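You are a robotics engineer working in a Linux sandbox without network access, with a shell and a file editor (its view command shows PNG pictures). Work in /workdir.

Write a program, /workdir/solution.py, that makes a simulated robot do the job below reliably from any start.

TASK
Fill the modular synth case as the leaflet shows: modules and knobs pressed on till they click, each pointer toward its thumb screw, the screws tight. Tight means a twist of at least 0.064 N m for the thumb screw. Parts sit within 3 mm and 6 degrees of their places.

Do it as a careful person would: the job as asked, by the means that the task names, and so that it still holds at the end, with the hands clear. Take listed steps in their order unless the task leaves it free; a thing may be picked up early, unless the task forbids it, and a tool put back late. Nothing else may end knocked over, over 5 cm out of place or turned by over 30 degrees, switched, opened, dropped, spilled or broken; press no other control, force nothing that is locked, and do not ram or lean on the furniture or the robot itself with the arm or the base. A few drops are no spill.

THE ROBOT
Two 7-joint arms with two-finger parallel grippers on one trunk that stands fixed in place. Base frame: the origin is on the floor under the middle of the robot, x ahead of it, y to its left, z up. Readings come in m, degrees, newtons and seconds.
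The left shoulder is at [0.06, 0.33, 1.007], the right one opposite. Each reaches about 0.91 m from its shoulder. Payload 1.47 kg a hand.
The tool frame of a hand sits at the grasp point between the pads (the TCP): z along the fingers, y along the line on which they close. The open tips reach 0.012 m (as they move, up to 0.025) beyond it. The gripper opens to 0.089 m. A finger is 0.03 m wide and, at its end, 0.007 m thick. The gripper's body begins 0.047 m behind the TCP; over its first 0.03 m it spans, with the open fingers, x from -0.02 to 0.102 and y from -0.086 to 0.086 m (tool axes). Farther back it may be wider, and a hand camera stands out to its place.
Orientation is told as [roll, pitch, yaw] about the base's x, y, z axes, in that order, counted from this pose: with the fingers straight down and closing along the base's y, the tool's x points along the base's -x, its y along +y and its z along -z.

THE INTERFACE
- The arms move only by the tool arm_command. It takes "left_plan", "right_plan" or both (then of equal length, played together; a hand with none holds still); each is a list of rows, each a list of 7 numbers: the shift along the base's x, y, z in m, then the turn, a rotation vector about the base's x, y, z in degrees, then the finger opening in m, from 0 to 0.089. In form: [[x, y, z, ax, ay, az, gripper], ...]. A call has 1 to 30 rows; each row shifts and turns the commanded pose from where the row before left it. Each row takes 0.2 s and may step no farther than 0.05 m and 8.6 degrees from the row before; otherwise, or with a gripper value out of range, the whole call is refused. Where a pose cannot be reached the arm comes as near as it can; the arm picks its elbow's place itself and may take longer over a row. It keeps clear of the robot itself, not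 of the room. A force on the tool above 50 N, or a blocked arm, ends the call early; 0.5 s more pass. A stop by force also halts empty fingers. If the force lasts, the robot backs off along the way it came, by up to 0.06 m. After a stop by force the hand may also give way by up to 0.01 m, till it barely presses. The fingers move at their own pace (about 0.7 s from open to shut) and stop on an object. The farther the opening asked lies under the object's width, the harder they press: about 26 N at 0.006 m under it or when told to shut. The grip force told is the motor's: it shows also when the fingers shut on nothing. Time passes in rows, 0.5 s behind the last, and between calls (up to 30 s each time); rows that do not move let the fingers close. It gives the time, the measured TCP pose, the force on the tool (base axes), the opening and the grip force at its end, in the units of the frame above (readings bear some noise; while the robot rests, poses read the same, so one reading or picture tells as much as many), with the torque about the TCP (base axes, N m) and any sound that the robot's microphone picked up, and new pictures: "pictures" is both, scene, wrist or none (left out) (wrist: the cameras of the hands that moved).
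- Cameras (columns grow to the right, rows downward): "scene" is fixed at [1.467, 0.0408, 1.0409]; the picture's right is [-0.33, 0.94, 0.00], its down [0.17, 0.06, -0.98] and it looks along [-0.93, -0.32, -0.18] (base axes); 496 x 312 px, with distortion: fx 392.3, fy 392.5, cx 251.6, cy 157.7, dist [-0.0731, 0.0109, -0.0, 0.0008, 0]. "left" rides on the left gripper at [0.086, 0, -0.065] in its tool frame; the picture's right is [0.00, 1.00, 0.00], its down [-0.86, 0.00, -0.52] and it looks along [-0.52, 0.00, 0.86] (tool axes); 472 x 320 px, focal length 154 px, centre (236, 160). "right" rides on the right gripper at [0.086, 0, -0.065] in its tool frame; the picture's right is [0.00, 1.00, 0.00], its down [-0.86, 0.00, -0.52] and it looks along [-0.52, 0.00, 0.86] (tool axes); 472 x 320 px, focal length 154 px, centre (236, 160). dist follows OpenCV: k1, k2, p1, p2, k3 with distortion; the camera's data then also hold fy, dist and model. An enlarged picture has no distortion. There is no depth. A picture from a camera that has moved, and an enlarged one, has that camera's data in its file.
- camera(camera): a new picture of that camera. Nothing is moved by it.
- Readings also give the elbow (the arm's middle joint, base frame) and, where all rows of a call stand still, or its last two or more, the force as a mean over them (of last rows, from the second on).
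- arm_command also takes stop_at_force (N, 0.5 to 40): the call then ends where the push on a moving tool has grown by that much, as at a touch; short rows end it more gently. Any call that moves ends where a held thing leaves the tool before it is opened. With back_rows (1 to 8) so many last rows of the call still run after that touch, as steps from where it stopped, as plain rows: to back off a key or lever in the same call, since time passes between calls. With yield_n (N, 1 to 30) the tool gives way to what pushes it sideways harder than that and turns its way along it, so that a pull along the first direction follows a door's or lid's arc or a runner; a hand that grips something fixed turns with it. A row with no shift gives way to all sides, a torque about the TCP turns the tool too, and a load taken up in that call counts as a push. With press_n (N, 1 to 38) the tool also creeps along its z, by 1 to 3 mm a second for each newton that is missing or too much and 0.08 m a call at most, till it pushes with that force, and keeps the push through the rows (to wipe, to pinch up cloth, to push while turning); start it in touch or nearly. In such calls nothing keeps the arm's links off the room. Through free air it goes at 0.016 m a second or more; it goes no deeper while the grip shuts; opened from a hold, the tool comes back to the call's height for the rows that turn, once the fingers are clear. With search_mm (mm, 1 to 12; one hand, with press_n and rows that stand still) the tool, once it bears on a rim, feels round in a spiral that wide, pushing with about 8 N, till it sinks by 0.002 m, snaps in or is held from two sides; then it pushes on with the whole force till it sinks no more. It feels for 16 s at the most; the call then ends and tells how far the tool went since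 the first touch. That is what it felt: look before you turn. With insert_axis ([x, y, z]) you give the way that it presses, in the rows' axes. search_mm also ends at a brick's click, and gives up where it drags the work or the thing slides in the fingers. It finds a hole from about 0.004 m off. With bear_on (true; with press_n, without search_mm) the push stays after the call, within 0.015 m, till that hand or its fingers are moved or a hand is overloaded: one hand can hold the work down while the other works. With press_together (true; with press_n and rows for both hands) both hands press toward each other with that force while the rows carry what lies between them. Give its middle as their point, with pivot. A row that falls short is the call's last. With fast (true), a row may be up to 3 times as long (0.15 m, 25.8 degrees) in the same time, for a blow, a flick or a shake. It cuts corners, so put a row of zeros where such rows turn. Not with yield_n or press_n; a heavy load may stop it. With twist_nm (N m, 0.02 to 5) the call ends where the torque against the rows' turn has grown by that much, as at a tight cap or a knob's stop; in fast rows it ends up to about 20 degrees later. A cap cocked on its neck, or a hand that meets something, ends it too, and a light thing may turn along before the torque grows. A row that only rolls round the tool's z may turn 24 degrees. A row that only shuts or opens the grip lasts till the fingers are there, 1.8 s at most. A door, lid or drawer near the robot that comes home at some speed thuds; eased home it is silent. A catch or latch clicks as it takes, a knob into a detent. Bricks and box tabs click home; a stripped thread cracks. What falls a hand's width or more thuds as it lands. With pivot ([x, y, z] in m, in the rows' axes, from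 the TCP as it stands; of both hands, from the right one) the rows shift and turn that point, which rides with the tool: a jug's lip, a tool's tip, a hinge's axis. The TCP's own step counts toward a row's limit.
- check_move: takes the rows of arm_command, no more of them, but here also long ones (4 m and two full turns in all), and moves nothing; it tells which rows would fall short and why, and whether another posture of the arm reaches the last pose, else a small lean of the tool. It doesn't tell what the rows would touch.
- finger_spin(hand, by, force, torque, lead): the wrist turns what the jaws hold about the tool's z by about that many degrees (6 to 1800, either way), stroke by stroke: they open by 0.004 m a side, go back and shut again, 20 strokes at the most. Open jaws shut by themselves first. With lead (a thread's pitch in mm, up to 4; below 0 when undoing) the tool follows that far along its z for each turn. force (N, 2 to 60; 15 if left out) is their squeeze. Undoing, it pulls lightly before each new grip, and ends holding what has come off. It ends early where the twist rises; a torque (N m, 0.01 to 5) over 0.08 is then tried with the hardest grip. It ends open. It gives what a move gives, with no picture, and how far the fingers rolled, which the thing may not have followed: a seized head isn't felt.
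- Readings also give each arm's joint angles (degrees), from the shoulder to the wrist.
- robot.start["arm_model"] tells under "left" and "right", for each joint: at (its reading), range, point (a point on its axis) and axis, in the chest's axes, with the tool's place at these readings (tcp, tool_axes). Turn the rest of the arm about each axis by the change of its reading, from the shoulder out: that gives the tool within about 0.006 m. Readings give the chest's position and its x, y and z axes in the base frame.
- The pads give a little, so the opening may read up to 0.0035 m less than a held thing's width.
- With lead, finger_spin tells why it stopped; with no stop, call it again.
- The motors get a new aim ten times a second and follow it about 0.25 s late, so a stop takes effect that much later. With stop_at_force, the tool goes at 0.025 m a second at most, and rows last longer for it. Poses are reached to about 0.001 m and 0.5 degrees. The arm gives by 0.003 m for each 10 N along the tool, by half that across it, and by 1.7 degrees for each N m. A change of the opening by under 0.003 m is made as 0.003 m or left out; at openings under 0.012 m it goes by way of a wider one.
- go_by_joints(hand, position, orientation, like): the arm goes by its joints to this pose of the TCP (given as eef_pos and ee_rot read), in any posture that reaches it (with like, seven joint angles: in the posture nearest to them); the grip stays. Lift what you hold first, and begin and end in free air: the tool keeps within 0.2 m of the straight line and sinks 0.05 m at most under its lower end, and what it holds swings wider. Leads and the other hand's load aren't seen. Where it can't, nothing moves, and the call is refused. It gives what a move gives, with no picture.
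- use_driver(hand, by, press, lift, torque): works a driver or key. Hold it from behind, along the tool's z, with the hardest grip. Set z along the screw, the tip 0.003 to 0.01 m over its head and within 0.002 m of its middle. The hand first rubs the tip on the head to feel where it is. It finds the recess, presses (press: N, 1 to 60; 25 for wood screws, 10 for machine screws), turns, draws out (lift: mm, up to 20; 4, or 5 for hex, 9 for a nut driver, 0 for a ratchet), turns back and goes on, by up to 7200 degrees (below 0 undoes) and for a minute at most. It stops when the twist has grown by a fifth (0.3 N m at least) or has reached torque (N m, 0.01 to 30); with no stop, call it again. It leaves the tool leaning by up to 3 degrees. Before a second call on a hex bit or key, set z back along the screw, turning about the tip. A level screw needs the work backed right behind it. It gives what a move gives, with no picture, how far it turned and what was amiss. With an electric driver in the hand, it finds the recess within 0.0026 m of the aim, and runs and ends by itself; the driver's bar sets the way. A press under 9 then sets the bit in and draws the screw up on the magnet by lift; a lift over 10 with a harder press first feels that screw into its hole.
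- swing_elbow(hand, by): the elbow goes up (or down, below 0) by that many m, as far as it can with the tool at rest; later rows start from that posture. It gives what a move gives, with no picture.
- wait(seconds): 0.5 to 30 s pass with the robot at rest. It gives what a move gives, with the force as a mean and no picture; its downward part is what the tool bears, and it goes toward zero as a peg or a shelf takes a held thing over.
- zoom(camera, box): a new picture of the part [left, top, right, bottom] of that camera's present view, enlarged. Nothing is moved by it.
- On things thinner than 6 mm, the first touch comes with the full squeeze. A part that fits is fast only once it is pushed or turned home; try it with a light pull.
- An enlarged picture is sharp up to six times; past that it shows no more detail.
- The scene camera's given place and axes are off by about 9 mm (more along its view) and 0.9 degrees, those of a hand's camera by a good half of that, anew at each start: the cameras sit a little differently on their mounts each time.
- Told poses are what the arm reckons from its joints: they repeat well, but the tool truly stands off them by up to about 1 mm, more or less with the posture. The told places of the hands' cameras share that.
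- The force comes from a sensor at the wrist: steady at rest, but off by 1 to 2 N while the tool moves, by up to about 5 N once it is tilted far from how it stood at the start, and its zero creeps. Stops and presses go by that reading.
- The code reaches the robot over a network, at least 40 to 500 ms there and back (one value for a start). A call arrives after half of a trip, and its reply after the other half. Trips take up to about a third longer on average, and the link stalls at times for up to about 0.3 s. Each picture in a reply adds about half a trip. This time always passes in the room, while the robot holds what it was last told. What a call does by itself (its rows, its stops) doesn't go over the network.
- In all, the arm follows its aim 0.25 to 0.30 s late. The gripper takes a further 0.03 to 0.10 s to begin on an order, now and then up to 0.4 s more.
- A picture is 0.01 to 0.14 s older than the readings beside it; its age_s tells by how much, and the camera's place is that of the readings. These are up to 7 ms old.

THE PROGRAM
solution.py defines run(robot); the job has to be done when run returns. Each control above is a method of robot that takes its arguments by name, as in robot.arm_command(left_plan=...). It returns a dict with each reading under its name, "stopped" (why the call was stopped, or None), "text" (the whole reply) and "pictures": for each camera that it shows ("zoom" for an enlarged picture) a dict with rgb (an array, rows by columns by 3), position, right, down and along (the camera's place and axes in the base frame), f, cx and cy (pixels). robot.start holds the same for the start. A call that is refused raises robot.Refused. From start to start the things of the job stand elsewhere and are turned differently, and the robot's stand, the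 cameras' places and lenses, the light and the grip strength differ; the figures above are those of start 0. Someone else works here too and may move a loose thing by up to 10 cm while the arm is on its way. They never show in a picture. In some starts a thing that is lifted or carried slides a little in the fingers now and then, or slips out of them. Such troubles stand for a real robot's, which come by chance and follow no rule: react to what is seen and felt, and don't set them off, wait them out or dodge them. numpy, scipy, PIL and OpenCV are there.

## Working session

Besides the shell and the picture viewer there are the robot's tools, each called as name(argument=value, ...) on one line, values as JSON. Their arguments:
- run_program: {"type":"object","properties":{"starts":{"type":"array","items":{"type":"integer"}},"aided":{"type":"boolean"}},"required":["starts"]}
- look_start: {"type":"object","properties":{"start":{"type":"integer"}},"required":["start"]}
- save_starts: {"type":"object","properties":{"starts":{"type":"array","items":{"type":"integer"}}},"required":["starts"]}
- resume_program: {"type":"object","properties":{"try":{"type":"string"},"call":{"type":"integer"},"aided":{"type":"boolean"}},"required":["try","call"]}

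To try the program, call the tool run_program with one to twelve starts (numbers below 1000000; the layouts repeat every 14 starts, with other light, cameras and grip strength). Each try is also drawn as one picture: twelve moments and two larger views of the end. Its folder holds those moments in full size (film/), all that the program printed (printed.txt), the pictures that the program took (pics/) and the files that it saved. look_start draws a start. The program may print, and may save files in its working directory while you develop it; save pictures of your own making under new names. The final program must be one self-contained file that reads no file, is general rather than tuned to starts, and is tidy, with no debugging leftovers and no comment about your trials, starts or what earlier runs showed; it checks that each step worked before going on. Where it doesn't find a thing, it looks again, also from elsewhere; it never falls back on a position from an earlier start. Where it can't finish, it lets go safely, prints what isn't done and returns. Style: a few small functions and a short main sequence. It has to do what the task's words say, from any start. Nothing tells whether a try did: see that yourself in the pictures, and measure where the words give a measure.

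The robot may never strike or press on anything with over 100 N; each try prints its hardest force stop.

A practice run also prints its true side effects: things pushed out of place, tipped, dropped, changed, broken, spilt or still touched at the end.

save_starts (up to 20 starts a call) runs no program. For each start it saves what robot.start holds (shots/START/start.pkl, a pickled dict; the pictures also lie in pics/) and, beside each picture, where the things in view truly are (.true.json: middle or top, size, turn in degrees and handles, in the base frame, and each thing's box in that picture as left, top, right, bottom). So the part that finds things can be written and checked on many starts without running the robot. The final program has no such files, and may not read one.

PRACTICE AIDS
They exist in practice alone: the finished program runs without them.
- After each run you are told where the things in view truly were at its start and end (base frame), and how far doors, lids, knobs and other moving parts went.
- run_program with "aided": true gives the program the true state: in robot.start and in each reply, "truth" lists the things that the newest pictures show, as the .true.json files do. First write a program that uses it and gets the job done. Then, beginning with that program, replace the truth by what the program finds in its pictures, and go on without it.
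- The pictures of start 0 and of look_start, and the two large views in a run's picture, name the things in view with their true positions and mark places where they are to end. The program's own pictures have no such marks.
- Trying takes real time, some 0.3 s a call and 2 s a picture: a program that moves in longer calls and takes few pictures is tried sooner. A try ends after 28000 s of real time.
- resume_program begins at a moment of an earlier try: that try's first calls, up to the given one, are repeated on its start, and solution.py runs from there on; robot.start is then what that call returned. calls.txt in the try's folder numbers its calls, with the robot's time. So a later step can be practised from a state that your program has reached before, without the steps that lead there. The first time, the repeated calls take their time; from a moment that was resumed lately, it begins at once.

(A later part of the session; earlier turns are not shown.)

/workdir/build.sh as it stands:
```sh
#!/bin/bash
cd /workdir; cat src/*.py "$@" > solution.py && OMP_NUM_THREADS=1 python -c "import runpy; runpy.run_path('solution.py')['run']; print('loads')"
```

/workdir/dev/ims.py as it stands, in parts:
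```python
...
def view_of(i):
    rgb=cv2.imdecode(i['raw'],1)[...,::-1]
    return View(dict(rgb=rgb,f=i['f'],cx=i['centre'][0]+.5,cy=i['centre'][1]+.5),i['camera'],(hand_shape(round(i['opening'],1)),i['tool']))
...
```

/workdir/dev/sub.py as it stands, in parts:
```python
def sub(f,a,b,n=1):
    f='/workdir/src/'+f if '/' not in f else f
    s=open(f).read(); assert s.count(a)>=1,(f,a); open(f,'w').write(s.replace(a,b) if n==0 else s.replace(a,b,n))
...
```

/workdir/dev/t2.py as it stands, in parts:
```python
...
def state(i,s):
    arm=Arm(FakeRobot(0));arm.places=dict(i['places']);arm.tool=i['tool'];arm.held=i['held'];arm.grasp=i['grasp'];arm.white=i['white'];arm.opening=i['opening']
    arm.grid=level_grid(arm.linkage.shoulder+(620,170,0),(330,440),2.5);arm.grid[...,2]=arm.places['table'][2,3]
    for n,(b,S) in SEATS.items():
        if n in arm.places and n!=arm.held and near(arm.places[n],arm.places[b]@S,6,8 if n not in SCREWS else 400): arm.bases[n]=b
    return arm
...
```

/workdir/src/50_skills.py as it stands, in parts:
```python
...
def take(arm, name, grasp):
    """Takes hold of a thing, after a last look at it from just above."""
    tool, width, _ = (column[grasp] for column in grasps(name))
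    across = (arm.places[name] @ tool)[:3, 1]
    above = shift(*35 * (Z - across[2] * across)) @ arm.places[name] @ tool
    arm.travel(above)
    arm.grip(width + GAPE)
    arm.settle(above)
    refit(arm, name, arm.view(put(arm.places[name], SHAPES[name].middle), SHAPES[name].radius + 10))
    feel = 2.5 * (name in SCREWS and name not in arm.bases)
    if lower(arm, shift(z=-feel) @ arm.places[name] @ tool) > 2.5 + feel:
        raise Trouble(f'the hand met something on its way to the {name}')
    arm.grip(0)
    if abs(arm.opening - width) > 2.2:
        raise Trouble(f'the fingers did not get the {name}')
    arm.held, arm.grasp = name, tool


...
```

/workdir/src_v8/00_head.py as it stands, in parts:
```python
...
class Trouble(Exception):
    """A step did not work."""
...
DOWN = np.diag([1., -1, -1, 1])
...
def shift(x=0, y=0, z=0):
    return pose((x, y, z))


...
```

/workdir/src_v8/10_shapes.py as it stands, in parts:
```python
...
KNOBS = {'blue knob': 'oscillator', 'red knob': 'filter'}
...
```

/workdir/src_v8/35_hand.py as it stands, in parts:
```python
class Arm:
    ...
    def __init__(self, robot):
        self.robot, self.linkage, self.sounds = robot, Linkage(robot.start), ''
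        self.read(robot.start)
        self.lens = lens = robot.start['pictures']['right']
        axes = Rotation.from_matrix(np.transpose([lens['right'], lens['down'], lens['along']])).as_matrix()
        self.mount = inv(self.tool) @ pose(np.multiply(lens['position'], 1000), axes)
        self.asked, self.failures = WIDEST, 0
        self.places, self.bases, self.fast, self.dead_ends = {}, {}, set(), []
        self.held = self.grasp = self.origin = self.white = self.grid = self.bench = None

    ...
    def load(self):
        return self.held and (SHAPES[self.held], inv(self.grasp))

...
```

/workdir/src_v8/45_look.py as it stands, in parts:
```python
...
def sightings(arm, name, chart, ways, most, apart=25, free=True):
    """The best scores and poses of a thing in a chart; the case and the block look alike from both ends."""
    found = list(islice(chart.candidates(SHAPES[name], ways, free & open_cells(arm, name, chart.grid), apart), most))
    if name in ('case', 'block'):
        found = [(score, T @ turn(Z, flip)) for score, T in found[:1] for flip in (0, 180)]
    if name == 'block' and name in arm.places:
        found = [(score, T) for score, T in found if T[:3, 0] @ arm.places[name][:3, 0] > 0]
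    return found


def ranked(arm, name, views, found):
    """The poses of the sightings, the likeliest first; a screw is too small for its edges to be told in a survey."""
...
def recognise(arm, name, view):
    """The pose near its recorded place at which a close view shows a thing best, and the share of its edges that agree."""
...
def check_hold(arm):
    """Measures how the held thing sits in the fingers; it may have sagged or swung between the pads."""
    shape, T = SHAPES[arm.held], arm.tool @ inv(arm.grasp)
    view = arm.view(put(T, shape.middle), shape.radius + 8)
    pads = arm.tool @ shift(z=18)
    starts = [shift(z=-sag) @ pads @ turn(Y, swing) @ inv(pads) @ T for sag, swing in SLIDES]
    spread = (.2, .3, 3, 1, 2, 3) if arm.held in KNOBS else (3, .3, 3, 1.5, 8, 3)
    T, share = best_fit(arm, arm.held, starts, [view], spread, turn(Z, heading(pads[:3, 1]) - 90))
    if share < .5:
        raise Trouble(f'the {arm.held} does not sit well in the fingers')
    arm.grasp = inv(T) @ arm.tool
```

View /workdir/pics/a.png

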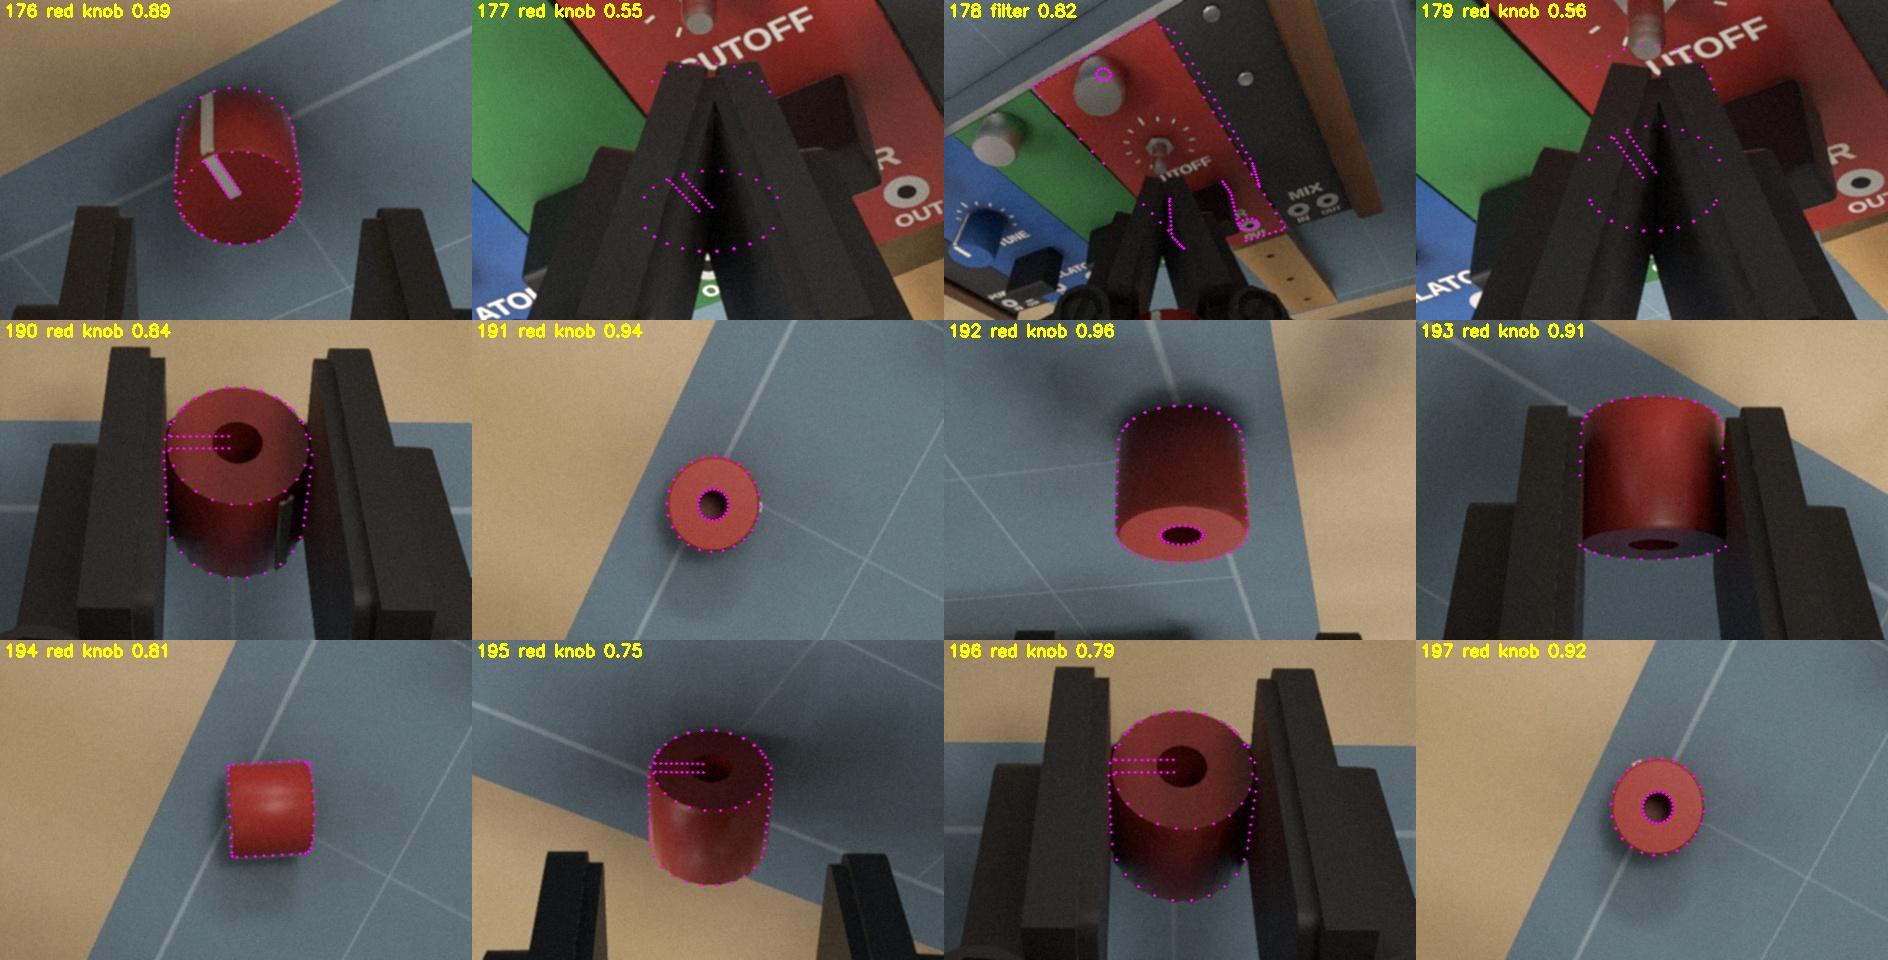

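```bash
cd /workdir && python - <<'E'
import sys; sys.path.insert(0,'dev')
from sub import *
sub('45_look.py',"""    \"\"\"The best scores and poses of a thing in a chart; the case and the block look alike from both ends.\"\"\"""","""    \"\"\"The best scores and poses of a thing in a chart; the case, the block and a lying knob look alike from both ends.\"\"\"""")
sub('45_look.py',"""    return found


def ranked""","""    if name in KNOBS and name in arm.places:
        found = [(score, T @ shift(z=17) @ DOWN if T[:2, 2] @ arm.places[name][:2, 2] < -.2 else T) for score, T in found]
    return found


def ranked""")
sub('45_look.py',"    if share < .5:\n        raise Trouble(f'the {arm.held} does","    if share < .5 or abs(arm.opening - arm.width) > 2.2:\n        raise Trouble(f'the {arm.held} does")
sub('50_skills.py',"    arm.held, arm.grasp = name, tool\n","    arm.held, arm.grasp, arm.width = name, tool, width\n")
sub('35_hand.py',"self.held = self.grasp = self.origin","self.held = self.grasp = self.width = self.origin")
E
./build.sh; cd dev; cat > t38.py <<'E'
from t2 import *
I=ims(42,511)
for n in (194,201,207,213):
    a=I[n];arm=state(a,0);arm.held=None;T,s=recognise(arm,'red knob',view_of(a))
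    print(n,a['places']['red knob'][:3,2].round(2),a['T'][:3,2].round(2),T[:3,2].round(2),round(s,2))
# opening of held things in all recent runs
import collections
W=collections.defaultdict(list)
for d in glob.glob('/workdir/runs/03[34]_*')+glob.glob('/workdir/runs/04[12]_*'):
    for i in pickle.load(open(d+'/ims.pkl','rb')):
        if i['held']==i['name']: W[i['name'].split()[-1] if 'knob' in i['name'] else i['name'][:5]].append(round(i['opening'],1))
for k,v in W.items(): print(k,sorted(collections.Counter(v).items()))
E
python t38.py
```

```text
loads
194 [-0.45  0.78 -0.43] [ 0.49 -0.87  0.  ] [-0.49  0.87 -0.  ] 0.76
201 [-0.45  0.78 -0.42] [ 0.49 -0.87  0.  ] [-0.48  0.88  0.  ] 0.85
207 [ 0.    0.91 -0.42] [-0.01 -1.   -0.  ] [0.01 1.   0.  ] 0.83
213 [-0.01  0.9  -0.43] [-0.04 -1.    0.  ] [0.03 1.   0.  ] 0.78
oscil [(11.9, 14), (12.0, 28), (12.1, 10), (25.8, 2), (25.9, 8), (26.0, 28), (26.1, 6)]
noise [(11.8, 3), (11.9, 25), (12.0, 67), (12.1, 13), (12.2, 2), (26.0, 9), (31.9, 3), (32.0, 9), (32.1, 1)]
filte [(11.8, 2), (11.9, 20), (12.0, 55), (12.1, 12), (25.8, 2), (26.0, 2)]
screw [(15.5, 9), (15.6, 30), (15.7, 27), (15.8, 36), (15.9, 47), (16.0, 239), (16.1, 89), (20.8, 1), (21.1, 1)]
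knob [(16.6, 1), (16.8, 3), (19.2, 3), (19.5, 14), (19.6, 36), (19.7, 20), (19.9, 10), (20.0, 46), (20.1, 29), (20.2, 4)]
```

```bash
cd /workdir && cat dev/drop.py; sed -e 's/if _D\[.count.\].get(name, 0) < 1 and (base != .table. or rng.random() < .5):/if name not in BAYS and _D["count"].get(name, 0) < 1 and rng.random() < (.5 if name in SCREWS else 1):/' dev/drop2.py > dev/drop3.py; grep -n "rng.random() <" dev/drop3.py; ./build.sh dev/trace.py dev/drop3.py
```

```text
# ---- injected drops
_hover = hover
_D = dict(count={})
def hover(arm, base, seat):
    rng = _D.setdefault('rng', np.random.default_rng(int(_time.time() * 1000) % 2 ** 31))
    name = arm.held
    if base != 'table' and _D['count'].get(name, 0) < 1 and rng.random() < DROP_P.get(name, DROP_P['']):
        _D['count'][name] = 1
        goal = arm.places[base] @ seat @ arm.grasp
        path = arm.skimming(*arm.route(goal))
        k = int(len(path) * rng.random())
        arm.move(path[0], pace=20)
        if k > 1: arm.move(*path[1:k])
        arm.asked = arm.opening + 10; arm.follow(*path[k:k + 3]); arm.grip(0)
        _say('DROP', name, k, len(path), arm.tool[:3, 3])
        _S.setdefault('troubles', []).append(f"[{_S['calls']}] DROP {name}")
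        raise Trouble('dropped')
    return _hover(arm, base, seat)
DROP_P = {'': .4, 'oscillator': .5, 'noise': .5, 'filter': .5, 'blue knob': .8, 'red knob': .8}
9:    if name not in BAYS and _D["count"].get(name, 0) < 1 and rng.random() < (.5 if name in SCREWS else 1):
loads
```

run_program(starts=[518,519,520,521,522,523,524,525,526,528,529,530])

```text
start 518: the program ran to its end; ended at 3245 s after 1488 calls; force stops 0; side effects: none; picture: runs/043_start518/film.png
truly, at the start (base frame, m): modular synth case middle [0.758, -0.198, 0.752], turned -63.0 degrees; oscillator module middle [0.587, -0.245, 0.756], turned -178.0 degrees; noise module middle [0.921, -0.282, 0.756], turned 174.0 degrees; filter module middle [0.479, -0.23, 0.756], turned -155.0 degrees; thumb screw middle [0.628, -0.421, 0.738], turned -29.0 degrees; thumb screw middle [0.679, -0.392, 0.738], turned 66.0 degrees; thumb screw middle [0.578, -0.42, 0.738], turned 106.0 degrees; blue knob middle [0.499, -0.454, 0.738], turned 6.0 degrees; red knob middle [0.422, -0.411, 0.738], turned -91.0 degrees; screw block middle [0.525, -0.372, 0.738], turned 180.0 degrees; modular synth leaflet middle [0.693, -0.582, 0.863], turned -180.0 degrees
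truly, at the end (base frame, m): modular synth case middle [0.68, -0.187, 0.752], turned -63.0 degrees; oscillator module middle [0.66, -0.146, 0.764], turned -63.0 degrees; noise module middle [0.682, -0.191, 0.764], turned -63.0 degrees; filter module middle [0.703, -0.232, 0.764], turned -63.0 degrees; thumb screw middle [0.71, -0.121, 0.773], turned 126.0 degrees; thumb screw middle [0.732, -0.166, 0.773], turned 49.0 degrees; thumb screw middle [0.753, -0.207, 0.773], turned 115.0 degrees; blue knob middle [0.665, -0.205, 0.798], turned -53.0 degrees; red knob middle [0.422, -0.411, 0.738], turned -91.0 degrees; screw block middle [0.523, -0.372, 0.738], turned 179.0 degrees
Stopped, as the blue knob is no longer where it was. Not done: blue knob, red knob
{'oscillator': [0.0, 0.1, 0.1], 'noise': [0.1, -0.2, -0.3], 'filter': [0.1, -0.5, 0.2], 'screw 1': [1.1, 0.3, -0.2], 'screw 2': [1.0, -1.0, 0.1], 'screw 3': [0.9, -0.2, -0.2]}
troubles: ['[245] DROP scr', '[245] dropped', '[350] DROP scr', '[350] dropped', '[688] DROP blu', '[688] dropped', '[852] the blue knob is no longer where it was', '[940] the fingers did not get the blue knob', '[1040] the blue knob is no longer where it was', '[1203] the blue knob is no longer where it was', '[1378] the blue knob is no longer where it was', '[1476] the blue knob is no longer where it was'] clock 3244.8 calls 1488

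start 519: the program ran to its end; ended at 1689 s after 1001 calls; force stops 0; side effects: none; picture: runs/043_start519/film.png
truly, at the start (base frame, m): modular synth case middle [0.744, -0.173, 0.752], turned -169.0 degrees; oscillator module middle [0.559, -0.116, 0.756], turned -179.0 degrees; noise module middle [0.93, -0.301, 0.756], turned -180.0 degrees; filter module middle [0.486, -0.121, 0.756], turned -180.0 degrees; thumb screw middle [0.475, -0.331, 0.738], turned 64.0 degrees; thumb screw middle [0.589, -0.328, 0.738], turned -140.0 degrees; thumb screw middle [0.528, -0.02, 0.738], turned -18.0 degrees; blue knob middle [0.772, -0.345, 0.738], turned -62.0 degrees; red knob middle [0.708, -0.346, 0.738], turned 49.0 degrees; screw block middle [0.525, -0.272, 0.738], turned 180.0 degrees; modular synth leaflet middle [0.69, -0.484, 0.863], turned 180.0 degrees
truly, at the end (base frame, m): modular synth case middle [0.705, -0.17, 0.752], turned -175.0 degrees; oscillator module middle [0.751, -0.166, 0.764], turned -175.0 degrees; noise module middle [0.7, -0.171, 0.764], turned -176.0 degrees; filter module middle [0.654, -0.174, 0.764], turned -175.0 degrees; thumb screw middle [1.073, -0.093, 0.738], turned 36.0 degrees; thumb screw middle [0.755, -0.222, 0.773], turned 128.0 degrees; thumb screw middle [0.489, -0.273, 0.748], turned 90.0 degrees; blue knob middle [0.772, -0.345, 0.738], turned -62.0 degrees; red knob middle [0.708, -0.346, 0.738], turned 49.0 degrees; screw block middle [0.524, -0.272, 0.738], turned 180.0 degrees; modular synth leaflet middle [0.69, -0.485, 0.863], turned -180.0 degrees
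Stopped, as the screw 2 was not found. Not done: screw 2, screw 3, blue knob, red knob
{'oscillator': [-0.2, 0.1, 0.2], 'noise': [-0.1, -0.3, 0.0], 'filter': [0.0, 0.1, 0.2], 'screw 1': [0.9, -0.7, 0.2]}
troubles: ['[411] DROP scr', '[411] dropped', '[508] the screw 2 was not found', '[602] the screw 2 was not found', '[700] the screw 2 was not found', '[798] the screw 2 was not found', '[898] the screw 2 was not found', '[995] the screw 2 was not found'] clock 1689.1 calls 1001

start 520: the program ran to its end; ended at 2146 s after 989 calls; force stops 0; side effects: none; picture: runs/043_start520/film.png
truly, at the start (base frame, m): modular synth case middle [0.776, -0.121, 0.752], turned -180.0 degrees; oscillator module middle [0.617, 0.033, 0.756], turned -167.0 degrees; noise module middle [0.74, -0.263, 0.75], turned 90.0 degrees; filter module middle [0.502, 0.093, 0.756], turned -146.0 degrees; thumb screw middle [0.502, -0.28, 0.738], turned 21.0 degrees; thumb screw middle [0.606, -0.133, 0.738], turned -29.0 degrees; thumb screw middle [0.44, -0.231, 0.738], turned 97.0 degrees; blue knob middle [0.608, -0.268, 0.738], turned 128.0 degrees; red knob middle [0.57, -0.082, 0.738], turned 95.0 degrees; screw block middle [0.525, -0.222, 0.738], turned 180.0 degrees
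truly, at the end (base frame, m): modular synth case middle [0.716, -0.147, 0.752], turned 171.0 degrees; oscillator module middle [0.761, -0.155, 0.764], turned 171.0 degrees; noise module middle [0.711, -0.147, 0.764], turned 170.0 degrees; filter module middle [0.666, -0.139, 0.764], turned 171.0 degrees; thumb screw middle [0.702, -0.202, 0.773], turned 124.0 degrees; thumb screw middle [0.752, -0.21, 0.773], turned 125.0 degrees; thumb screw middle [0.657, -0.195, 0.773], turned -156.0 degrees; blue knob middle [0.758, -0.172, 0.781], turned 171.0 degrees; red knob middle [0.663, -0.157, 0.781], turned 170.0 degrees; screw block middle [0.525, -0.222, 0.738], turned 180.0 degrees; modular synth leaflet middle [0.709, -0.43, 0.863], turned 179.0 degrees
{'oscillator': [-0.0, 0.2, -0.7], 'noise': [0.9, 0.3, -0.1], 'filter': [0.5, -0.2, -0.1], 'screw 1': [0.5, 0.4, 0.0], 'screw 2': [1.2, -0.3, 0.0], 'screw 3': [-0.4, 0.1, 0.1], 'blue knob': [1.3, -0.0, -0.3], 'red knob': [1.5, 0.1, -0.6]}
troubles: ['[261] DROP scr', '[261] dropped', '[382] DROP scr', '[382] dropped', '[721] DROP blu', '[721] dropped', '[930] DROP red', '[930] dropped'] clock 2146.3 calls 989

start 521: the program ran to its end; ended at 1512 s after 661 calls; force stops 0; side effects: none; picture: runs/043_start521/film.png
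truly, at the start (base frame, m): modular synth case middle [0.741, -0.107, 0.752], turned 2.0 degrees; oscillator module middle [0.569, -0.068, 0.756], turned -177.0 degrees; noise module middle [0.71, -0.235, 0.75], turned 87.0 degrees; filter module middle [0.489, -0.065, 0.756], turned -176.0 degrees; thumb screw middle [0.832, -0.312, 0.738], turned -153.0 degrees; thumb screw middle [0.56, -0.341, 0.738], turned -165.0 degrees; thumb screw middle [0.471, -0.328, 0.738], turned -176.0 degrees; blue knob middle [0.441, -0.37, 0.738], turned 97.0 degrees; red knob middle [0.722, -0.298, 0.738], turned 63.0 degrees; screw block middle [0.525, -0.272, 0.738], turned 180.0 degrees; modular synth leaflet middle [0.69, -0.484, 0.863], turned 180.0 degrees
truly, at the end (base frame, m): modular synth case middle [0.661, -0.122, 0.752], turned 2.0 degrees; oscillator module middle [0.615, -0.123, 0.764], turned 2.0 degrees; noise module middle [0.666, -0.122, 0.764], turned 2.0 degrees; filter module middle [0.712, -0.12, 0.764], turned 2.0 degrees; thumb screw middle [0.489, -0.273, 0.748], turned 77.0 degrees; thumb screw middle [0.709, -0.304, 0.738], turned -33.0 degrees; thumb screw middle [0.614, -0.067, 0.773], turned 93.0 degrees; blue knob middle [0.441, -0.37, 0.738], turned 97.0 degrees; red knob middle [0.725, -0.3, 0.738], turned 64.0 degrees; screw block middle [0.525, -0.272, 0.738], turned 180.0 degrees; modular synth leaflet middle [0.69, -0.484, 0.863], turned 180.0 degrees
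Stopped, as the screw 2 is out of reach. Not done: screw 2, screw 3, blue knob, red knob
{'oscillator': [-0.0, 0.1, 0.3], 'noise': [-0.2, 0.1, 0.5], 'filter': [0.3, -0.2, -0.3], 'screw 1': [0.9, 0.6, 0.0]}
troubles: ['[519] DROP scr', '[519] dropped', '[568] the screw 2 is out of reach', '[586] the screw 2 is out of reach', '[603] the screw 2 is out of reach', '[620] the screw 2 is out of reach', '[637] the screw 2 is out of reach', '[654] the screw 2 is out of reach'] clock 1511.4 calls 661

start 522: the program ran to its end; ended at 2332 s after 1064 calls; force stops 0; side effects: none; picture: runs/043_start522/film.png
truly, at the start (base frame, m): modular synth case middle [0.701, -0.111, 0.752], turned -88.0 degrees; oscillator module middle [0.571, -0.016, 0.756], turned -7.0 degrees; noise module middle [0.871, -0.128, 0.75], turned -143.0 degrees; filter module middle [0.455, -0.067, 0.756], turned -179.0 degrees; thumb screw middle [0.416, -0.309, 0.738], turned 3.0 degrees; thumb screw middle [0.445, -0.227, 0.738], turned 63.0 degrees; thumb screw middle [0.594, -0.159, 0.738], turned -13.0 degrees; blue knob middle [0.555, -0.234, 0.738], turned -62.0 degrees; red knob middle [0.601, -0.246, 0.738], turned -94.0 degrees; screw block middle [0.525, -0.172, 0.738], turned 180.0 degrees; modular synth leaflet middle [0.69, -0.384, 0.863], turned 180.0 degrees
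truly, at the end (base frame, m): modular synth case middle [0.658, -0.1, 0.752], turned -73.0 degrees; oscillator module middle [0.644, -0.056, 0.764], turned -73.0 degrees; noise module middle [0.659, -0.104, 0.764], turned -72.0 degrees; filter module middle [0.673, -0.148, 0.764], turned -72.0 degrees; thumb screw middle [0.726, -0.132, 0.773], turned 50.0 degrees; thumb screw middle [0.713, -0.088, 0.773], turned 145.0 degrees; thumb screw middle [0.698, -0.04, 0.773], turned 102.0 degrees; blue knob middle [0.661, -0.051, 0.781], turned -73.0 degrees; red knob middle [0.69, -0.143, 0.781], turned -72.0 degrees; screw block middle [0.525, -0.171, 0.738], turned -180.0 degrees; modular synth leaflet middle [0.69, -0.384, 0.863], turned 180.0 degrees
{'oscillator': [0.1, 0.3, 0.3], 'noise': [-0.2, 0.6, 0.7], 'filter': [0.3, 0.4, 0.0], 'screw 1': [0.7, -0.1, -0.2], 'screw 2': [1.2, -0.5, 0.0], 'screw 3': [1.1, -0.6, 0.2], 'blue knob': [0.3, 0.7, -0.6], 'red knob': [0.3, -0.1, 0.4]}
troubles: ['[290] DROP scr', '[290] dropped', '[565] DROP scr', '[565] dropped', '[810] DROP blu', '[810] dropped', '[970] DROP red', '[970] dropped'] clock 2331.4 calls 1064

start 523: the program ran to its end; ended at 3964 s after 1883 calls; force stops 0; side effects: none; picture: runs/043_start523/film.png
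truly, at the start (base frame, m): modular synth case middle [0.702, -0.209, 0.752], turned -97.0 degrees; oscillator module middle [0.558, -0.258, 0.756], turned 178.0 degrees; noise module middle [0.906, -0.16, 0.75], turned 165.0 degrees; filter module middle [0.457, -0.199, 0.756], turned -157.0 degrees; thumb screw middle [0.438, -0.4, 0.738], turned 27.0 degrees; thumb screw middle [0.47, -0.303, 0.738], turned -146.0 degrees; thumb screw middle [0.729, -0.389, 0.738], turned 85.0 degrees; blue knob middle [0.49, -0.42, 0.738], turned 94.0 degrees; red knob middle [0.573, -0.455, 0.738], turned 151.0 degrees; screw block middle [0.525, -0.372, 0.738], turned 180.0 degrees; modular synth leaflet middle [0.69, -0.584, 0.863], turned 180.0 degrees
truly, at the end (base frame, m): modular synth case middle [0.684, -0.21, 0.752], turned -97.0 degrees; oscillator module middle [0.689, -0.164, 0.764], turned -97.0 degrees; noise module middle [0.683, -0.215, 0.764], turned -97.0 degrees; filter module middle [0.677, -0.26, 0.764], turned -97.0 degrees; thumb screw middle [0.739, -0.222, 0.773], turned 0.0 degrees; thumb screw middle [0.082, -0.149, 0.054], turned -15.0 degrees; thumb screw middle [0.745, -0.171, 0.773], turned -126.0 degrees; blue knob middle [0.49, -0.42, 0.738], turned 94.0 degrees; red knob middle [0.573, -0.455, 0.738], turned 151.0 degrees; screw block middle [0.525, -0.372, 0.738], turned -180.0 degrees
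Stopped, as the screw 3 was not found. Not done: screw 3, blue knob, red knob
{'oscillator': [-0.1, 0.3, 0.2], 'noise': [0.1, -0.3, 0.7], 'filter': [-0.1, -0.0, -0.5], 'screw 1': [1.0, 0.1, 0.0], 'screw 2': [1.1, 0.2, -0.0]}
troubles: ['[252] DROP scr', '[252] dropped', '[423] DROP scr', '[423] dropped', '[520] the screw 3 was not found', '[611] the screw 3 was not found', '[704] the screw 3 was not found', '[799] the screw 3 was not found', '[888] the screw 3 was not found', '[981] the screw 3 was not found', '[1067] DROP scr', '[1067] dropped', '[1315] the screw 3 was not found', '[1405] the screw 3 was not found', '[1498] the screw 3 was not found', '[1592] the screw 3 was not found', '[1684] the screw 3 was not found', '[1779] the screw 3 was not found', '[1876] the screw 3 was not found'] clock 3963.3 calls 1883

start 524: the program ran to its end; ended at 995 s after 609 calls; force stops 0; side effects: none; picture: runs/043_start524/film.png
truly, at the start (base frame, m): modular synth case middle [0.748, -0.199, 0.752], turned -168.0 degrees; oscillator module middle [0.553, -0.169, 0.756], turned 177.0 degrees; noise module middle [0.929, -0.27, 0.756], turned 180.0 degrees; filter module middle [0.491, 0.006, 0.756], turned 157.0 degrees; thumb screw middle [0.532, -0.348, 0.738], turned -129.0 degrees; thumb screw middle [0.578, -0.328, 0.738], turned 161.0 degrees; thumb screw middle [0.718, -0.077, 0.738], turned -29.0 degrees; blue knob middle [0.703, -0.348, 0.738], turned -123.0 degrees; red knob middle [0.419, -0.259, 0.738], turned 69.0 degrees; screw block middle [0.525, -0.272, 0.738], turned 180.0 degrees; modular synth leaflet middle [0.69, -0.484, 0.863], turned 180.0 degrees
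truly, at the end (base frame, m): modular synth case middle [0.748, -0.199, 0.752], turned -168.0 degrees; oscillator module middle [0.793, -0.19, 0.764], turned -169.0 degrees; noise module middle [0.743, -0.2, 0.764], turned -168.0 degrees; filter module middle [0.698, -0.21, 0.764], turned -168.0 degrees; thumb screw middle [0.561, -0.273, 0.748], turned 6.0 degrees; thumb screw middle [0.626, -0.244, 0.738], turned -158.0 degrees; thumb screw middle [0.525, -0.273, 0.748], turned -50.0 degrees; blue knob middle [0.703, -0.348, 0.738], turned -123.0 degrees; red knob middle [0.419, -0.259, 0.738], turned 69.0 degrees; screw block middle [0.525, -0.272, 0.738], turned -180.0 degrees; modular synth leaflet middle [0.69, -0.484, 0.863], turned 180.0 degrees
Stopped, as the screw 1 is out of reach. Not done: screw 1, screw 2, screw 3, blue knob, red knob
{'oscillator': [-0.4, 0.4, -0.4], 'noise': [-0.1, 0.4, 0.3], 'filter': [-0.1, -0.0, 0.0]}
troubles: ['[196] DROP scr', '[196] dropped', '[238] the screw 1 is out of reach', '[252] the screw 1 is out of reach', '[266] the screw 1 is out of reach', '[280] the screw 1 is out of reach', '[294] the screw 1 is out of reach', '[308] the screw 1 is out of reach', '[335] DROP scr', '[335] dropped', '[445] DROP scr', '[445] dropped', '[543] the screw 1 is out of reach', '[553] the screw 1 is out of reach', '[563] the screw 1 is out of reach', '[573] the screw 1 is out of reach', '[583] the screw 1 is out of reach', '[593] the screw 1 is out of reach', '[603] the screw 1 is out of reach'] clock 995.0 calls 609

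start 525: the program ran to its end; ended at 2135 s after 1032 calls; force stops 0; side effects: none; picture: runs/043_start525/film.png
truly, at the start (base frame, m): modular synth case middle [0.77, -0.239, 0.752], turned -92.0 degrees; oscillator module middle [0.568, -0.139, 0.756], turned 3.0 degrees; noise module middle [0.906, -0.2, 0.75], turned -7.0 degrees; filter module middle [0.471, -0.165, 0.756], turned 165.0 degrees; thumb screw middle [0.478, -0.323, 0.738], turned 15.0 degrees; thumb screw middle [0.631, -0.186, 0.738], turned 101.0 degrees; thumb screw middle [0.69, -0.072, 0.738], turned 136.0 degrees; blue knob middle [0.521, -0.347, 0.738], turned 7.0 degrees; red knob middle [0.665, -0.142, 0.738], turned -16.0 degrees; screw block middle [0.525, -0.272, 0.738], turned 180.0 degrees
truly, at the end (base frame, m): modular synth case middle [0.691, -0.226, 0.752], turned -92.0 degrees; oscillator module middle [0.693, -0.181, 0.764], turned -92.0 degrees; noise module middle [0.691, -0.231, 0.764], turned -92.0 degrees; filter module middle [0.689, -0.277, 0.764], turned -92.0 degrees; thumb screw middle [0.749, -0.183, 0.773], turned -2.0 degrees; thumb screw middle [0.747, -0.234, 0.773], turned 87.0 degrees; thumb screw middle [0.745, -0.279, 0.773], turned 57.0 degrees; blue knob middle [0.711, -0.181, 0.781], turned -92.0 degrees; red knob middle [0.707, -0.278, 0.781], turned -91.0 degrees; screw block middle [0.526, -0.273, 0.738], turned 180.0 degrees; modular synth leaflet middle [0.69, -0.484, 0.863], turned 180.0 degrees
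{'oscillator': [-0.3, 0.1, -0.0], 'noise': [-0.3, 0.1, 0.1], 'filter': [-0.3, 0.0, 0.1], 'screw 1': [0.7, -0.8, -0.0], 'screw 2': [0.8, -1.1, -0.1], 'screw 3': [0.3, -0.5, -0.1], 'blue knob': [0.7, -1.3, -0.4], 'red knob': [0.5, 0.3, 0.6]}
troubles: ['[293] DROP scr', '[293] dropped', '[441] DROP scr', '[441] dropped', '[537] DROP red', '[537] dropped', '[717] DROP blu', '[717] dropped', '[771] the blue knob is no longer where it was'] clock 2134.7 calls 1032

start 526: the program ran to its end; ended at 2628 s after 1093 calls; force stops 0; side effects: none; picture: runs/043_start526/film.png
truly, at the start (base frame, m): modular synth case middle [0.726, -0.079, 0.752], turned 77.0 degrees; oscillator module middle [0.583, -0.073, 0.756], turned 177.0 degrees; noise module middle [0.87, -0.295, 0.75], turned 112.0 degrees; filter module middle [0.458, -0.156, 0.756], turned 170.0 degrees; thumb screw middle [0.556, 0.037, 0.738], turned 178.0 degrees; thumb screw middle [0.632, -0.282, 0.738], turned -8.0 degrees; thumb screw middle [0.761, -0.348, 0.738], turned -48.0 degrees; blue knob middle [0.726, -0.268, 0.738], turned 171.0 degrees; red knob middle [0.626, -0.339, 0.738], turned 124.0 degrees; screw block middle [0.525, -0.272, 0.738], turned 180.0 degrees; modular synth leaflet middle [0.7, -0.484, 0.863], turned 180.0 degrees
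truly, at the end (base frame, m): modular synth case middle [0.726, -0.079, 0.752], turned 77.0 degrees; oscillator module middle [0.716, -0.124, 0.764], turned 77.0 degrees; noise module middle [0.727, -0.074, 0.764], turned 77.0 degrees; filter module middle [0.737, -0.03, 0.764], turned 77.0 degrees; thumb screw middle [0.683, -0.018, 0.773], turned 178.0 degrees; thumb screw middle [0.673, -0.062, 0.773], turned -55.0 degrees; thumb screw middle [0.661, -0.112, 0.773], turned 135.0 degrees; blue knob middle [0.699, -0.12, 0.781], turned 77.0 degrees; red knob middle [0.72, -0.026, 0.781], turned 78.0 degrees; screw block middle [0.525, -0.271, 0.738], turned 180.0 degrees; modular synth leaflet middle [0.7, -0.484, 0.863], turned 180.0 degrees
{'oscillator': [0.1, 0.2, 0.2], 'noise': [0.3, 1.2, 0.4], 'filter': [0.2, 0.7, 0.2], 'screw 1': [-0.0, 0.5, -0.3], 'screw 2': [0.3, -0.4, 0.3], 'screw 3': [0.2, -0.4, -0.3], 'blue knob': [1.5, -0.1, -0.3], 'red knob': [-1.3, 0.9, 0.7]}
troubles: ['[80] a move was stopped in row 1 : the held thing left the tool', '[142] the noise is no longer where it was', '[356] DROP scr', '[356] dropped', '[420] DROP scr', '[420] dropped', '[588] DROP scr', '[588] dropped', '[812] DROP blu', '[812] dropped', '[981] DROP red', '[981] dropped'] clock 2627.4 calls 1093

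start 528: the program ran to its end; ended at 3522 s after 1807 calls; force stops 0; side effects: module screw3 on the floor; picture: runs/043_start528/film.png
truly, at the start (base frame, m): modular synth case middle [0.748, -0.183, 0.752], turned -74.0 degrees; oscillator module middle [0.575, -0.165, 0.756], turned -164.0 degrees; noise module middle [0.911, -0.333, 0.756], turned -170.0 degrees; filter module middle [0.48, -0.261, 0.756], turned 175.0 degrees; thumb screw middle [0.784, -0.343, 0.738], turned -92.0 degrees; thumb screw middle [0.486, -0.443, 0.738], turned 58.0 degrees; thumb screw middle [0.416, -0.295, 0.738], turned 70.0 degrees; blue knob middle [0.436, -0.161, 0.738], turned -79.0 degrees; red knob middle [0.682, -0.382, 0.738], turned 86.0 degrees; screw block middle [0.525, -0.372, 0.738], turned 180.0 degrees; modular synth leaflet middle [0.69, -0.584, 0.863], turned 180.0 degrees
truly, at the end (base frame, m): modular synth case middle [0.687, -0.175, 0.752], turned -75.0 degrees; oscillator module middle [0.675, -0.131, 0.764], turned -75.0 degrees; noise module middle [0.688, -0.18, 0.764], turned -75.0 degrees; filter module middle [0.7, -0.224, 0.764], turned -75.0 degrees; thumb screw middle [0.742, -0.166, 0.773], turned -100.0 degrees; thumb screw middle [0.729, -0.117, 0.773], turned -100.0 degrees; thumb screw middle [0.453, -0.142, 0.008], turned -11.0 degrees; blue knob middle [0.436, -0.161, 0.738], turned -79.0 degrees; red knob middle [0.682, -0.382, 0.738], turned 86.0 degrees; screw block middle [0.525, -0.372, 0.738], turned -180.0 degrees
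Stopped, as the screw 3 was not found. Not done: screw 3, blue knob, red knob
{'oscillator': [-0.1, 0.1, 0.2], 'noise': [-0.1, 0.4, 0.4], 'filter': [0.2, -0.1, -0.1], 'screw 1': [0.9, 0.3, 0.2], 'screw 2': [1.3, -0.3, 0.1]}
troubles: ['[224] DROP scr', '[224] dropped', '[279] the screw 1 is no longer where it was', '[382] DROP scr', '[382] dropped', '[487] DROP scr', '[487] dropped', '[589] the screw 3 was not found', '[675] the screw 3 was not found', '[758] the screw 3 was not found', '[856] the screw 3 was not found', '[947] the screw 3 was not found', '[1039] the screw 3 was not found', '[1234] the screw 3 was not found', '[1331] the screw 3 was not found', '[1429] the screw 3 was not found', '[1522] the screw 3 was not found', '[1613] the screw 3 was not found', '[1703] the screw 3 was not found', '[1801] the screw 3 was not found'] clock 3521.7 calls 1807

start 529: the program ran to its end; ended at 2143 s after 959 calls; force stops 0; side effects: none; picture: runs/043_start529/film.png
truly, at the start (base frame, m): modular synth case middle [0.687, -0.316, 0.752], turned 88.0 degrees; oscillator module middle [0.671, -0.089, 0.756], turned -177.0 degrees; noise module middle [0.882, -0.22, 0.75], turned 51.0 degrees; filter module middle [0.545, -0.163, 0.756], turned -179.0 degrees; thumb screw middle [0.432, -0.412, 0.738], turned 162.0 degrees; thumb screw middle [0.498, -0.425, 0.738], turned 116.0 degrees; thumb screw middle [0.552, -0.31, 0.738], turned -13.0 degrees; blue knob middle [0.545, -0.431, 0.738], turned -17.0 degrees; red knob middle [0.545, -0.272, 0.738], turned 171.0 degrees; screw block middle [0.525, -0.372, 0.738], turned 180.0 degrees
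truly, at the end (base frame, m): modular synth case middle [0.686, -0.316, 0.752], turned 88.0 degrees; oscillator module middle [0.684, -0.361, 0.764], turned 87.0 degrees; noise module middle [0.686, -0.31, 0.765], turned 88.0 degrees; filter module middle [0.687, -0.265, 0.764], turned 88.0 degrees; thumb screw middle [0.63, -0.309, 0.773], turned 105.0 degrees; thumb screw middle [0.628, -0.359, 0.773], turned 108.0 degrees; thumb screw middle [0.631, -0.263, 0.773], turned 32.0 degrees; blue knob middle [0.666, -0.36, 0.781], turned 86.0 degrees; red knob middle [0.669, -0.264, 0.781], turned 88.0 degrees; screw block middle [0.525, -0.372, 0.738], turned 180.0 degrees
{'oscillator': [0.0, 0.5, -0.6], 'noise': [0.3, 0.4, -0.3], 'filter': [0.2, 0.4, -0.6], 'screw 1': [0.6, -0.9, 0.2], 'screw 2': [0.4, -0.3, 0.2], 'screw 3': [-0.0, -1.6, 0.3], 'blue knob': [0.4, -0.4, -1.0], 'red knob': [0.5, -0.4, 0.0]}
troubles: ['[278] DROP scr', '[278] dropped', '[345] DROP scr', '[345] dropped', '[635] DROP blu', '[635] dropped', '[843] DROP red', '[843] dropped', '[892] the red knob did not click'] clock 2142.7 calls 959

start 530: the program ran to its end; ended at 2249 s after 1029 calls; force stops 0; side effects: none; picture: runs/043_start530/film.png
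truly, at the start (base frame, m): modular synth case middle [0.806, -0.001, 0.752], turned -16.0 degrees; oscillator module middle [0.61, 0.059, 0.756], turned -5.0 degrees; noise module middle [0.758, -0.179, 0.75], turned -84.0 degrees; filter module middle [0.492, 0.068, 0.756], turned -27.0 degrees; thumb screw middle [0.619, -0.159, 0.738], turned -10.0 degrees; thumb screw middle [0.567, -0.109, 0.738], turned 11.0 degrees; thumb screw middle [0.633, -0.228, 0.738], turned -41.0 degrees; blue knob middle [0.431, -0.086, 0.738], turned 108.0 degrees; red knob middle [0.623, -0.094, 0.738], turned -123.0 degrees; screw block middle [0.525, -0.172, 0.738], turned 180.0 degrees; modular synth leaflet middle [0.69, -0.384, 0.863], turned 180.0 degrees
truly, at the end (base frame, m): modular synth case middle [0.571, 0.033, 0.752], turned -19.0 degrees; oscillator module middle [0.528, 0.048, 0.765], turned -19.0 degrees; noise module middle [0.576, 0.032, 0.764], turned -19.0 degrees; filter module middle [0.619, 0.017, 0.764], turned -19.0 degrees; thumb screw middle [0.546, 0.101, 0.773], turned 111.0 degrees; thumb screw middle [0.971, -0.163, 0.738], turned -6.0 degrees; thumb screw middle [0.637, 0.07, 0.773], turned -71.0 degrees; blue knob middle [0.431, -0.086, 0.738], turned 108.0 degrees; red knob middle [0.623, -0.094, 0.738], turned -123.0 degrees; screw block middle [0.525, -0.172, 0.738], turned 180.0 degrees; modular synth leaflet middle [0.69, -0.384, 0.863], turned 180.0 degrees
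Stopped, as the screw 2 is out of reach. Not done: screw 2, blue knob, red knob
{'oscillator': [0.3, -0.7, 0.0], 'noise': [-0.0, -0.2, 0.0], 'filter': [-0.1, 0.1, -0.2], 'screw 1': [-0.4, 0.2, -0.3], 'screw 3': [0.1, 1.1, -0.1]}
troubles: ['[349] DROP scr', '[349] dropped', '[386] the screw 2 is out of reach', '[402] the screw 2 is out of reach', '[418] the screw 2 is out of reach', '[434] the screw 2 is out of reach', '[450] the screw 2 is out of reach', '[466] the screw 2 is out of reach', '[495] DROP scr', '[495] dropped', '[612] DROP scr', '[612] dropped', '[773] the screw 1 was taken anew too often', '[914] the screw 2 is out of reach', '[932] the screw 2 is out of reach', '[950] the screw 2 is out of reach', '[968] the screw 2 is out of reach', '[985] the screw 2 is out of reach', '[1003] the screw 2 is out of reach', '[1021] the screw 2 is out of reach'] clock 2248.8 calls 1029
```

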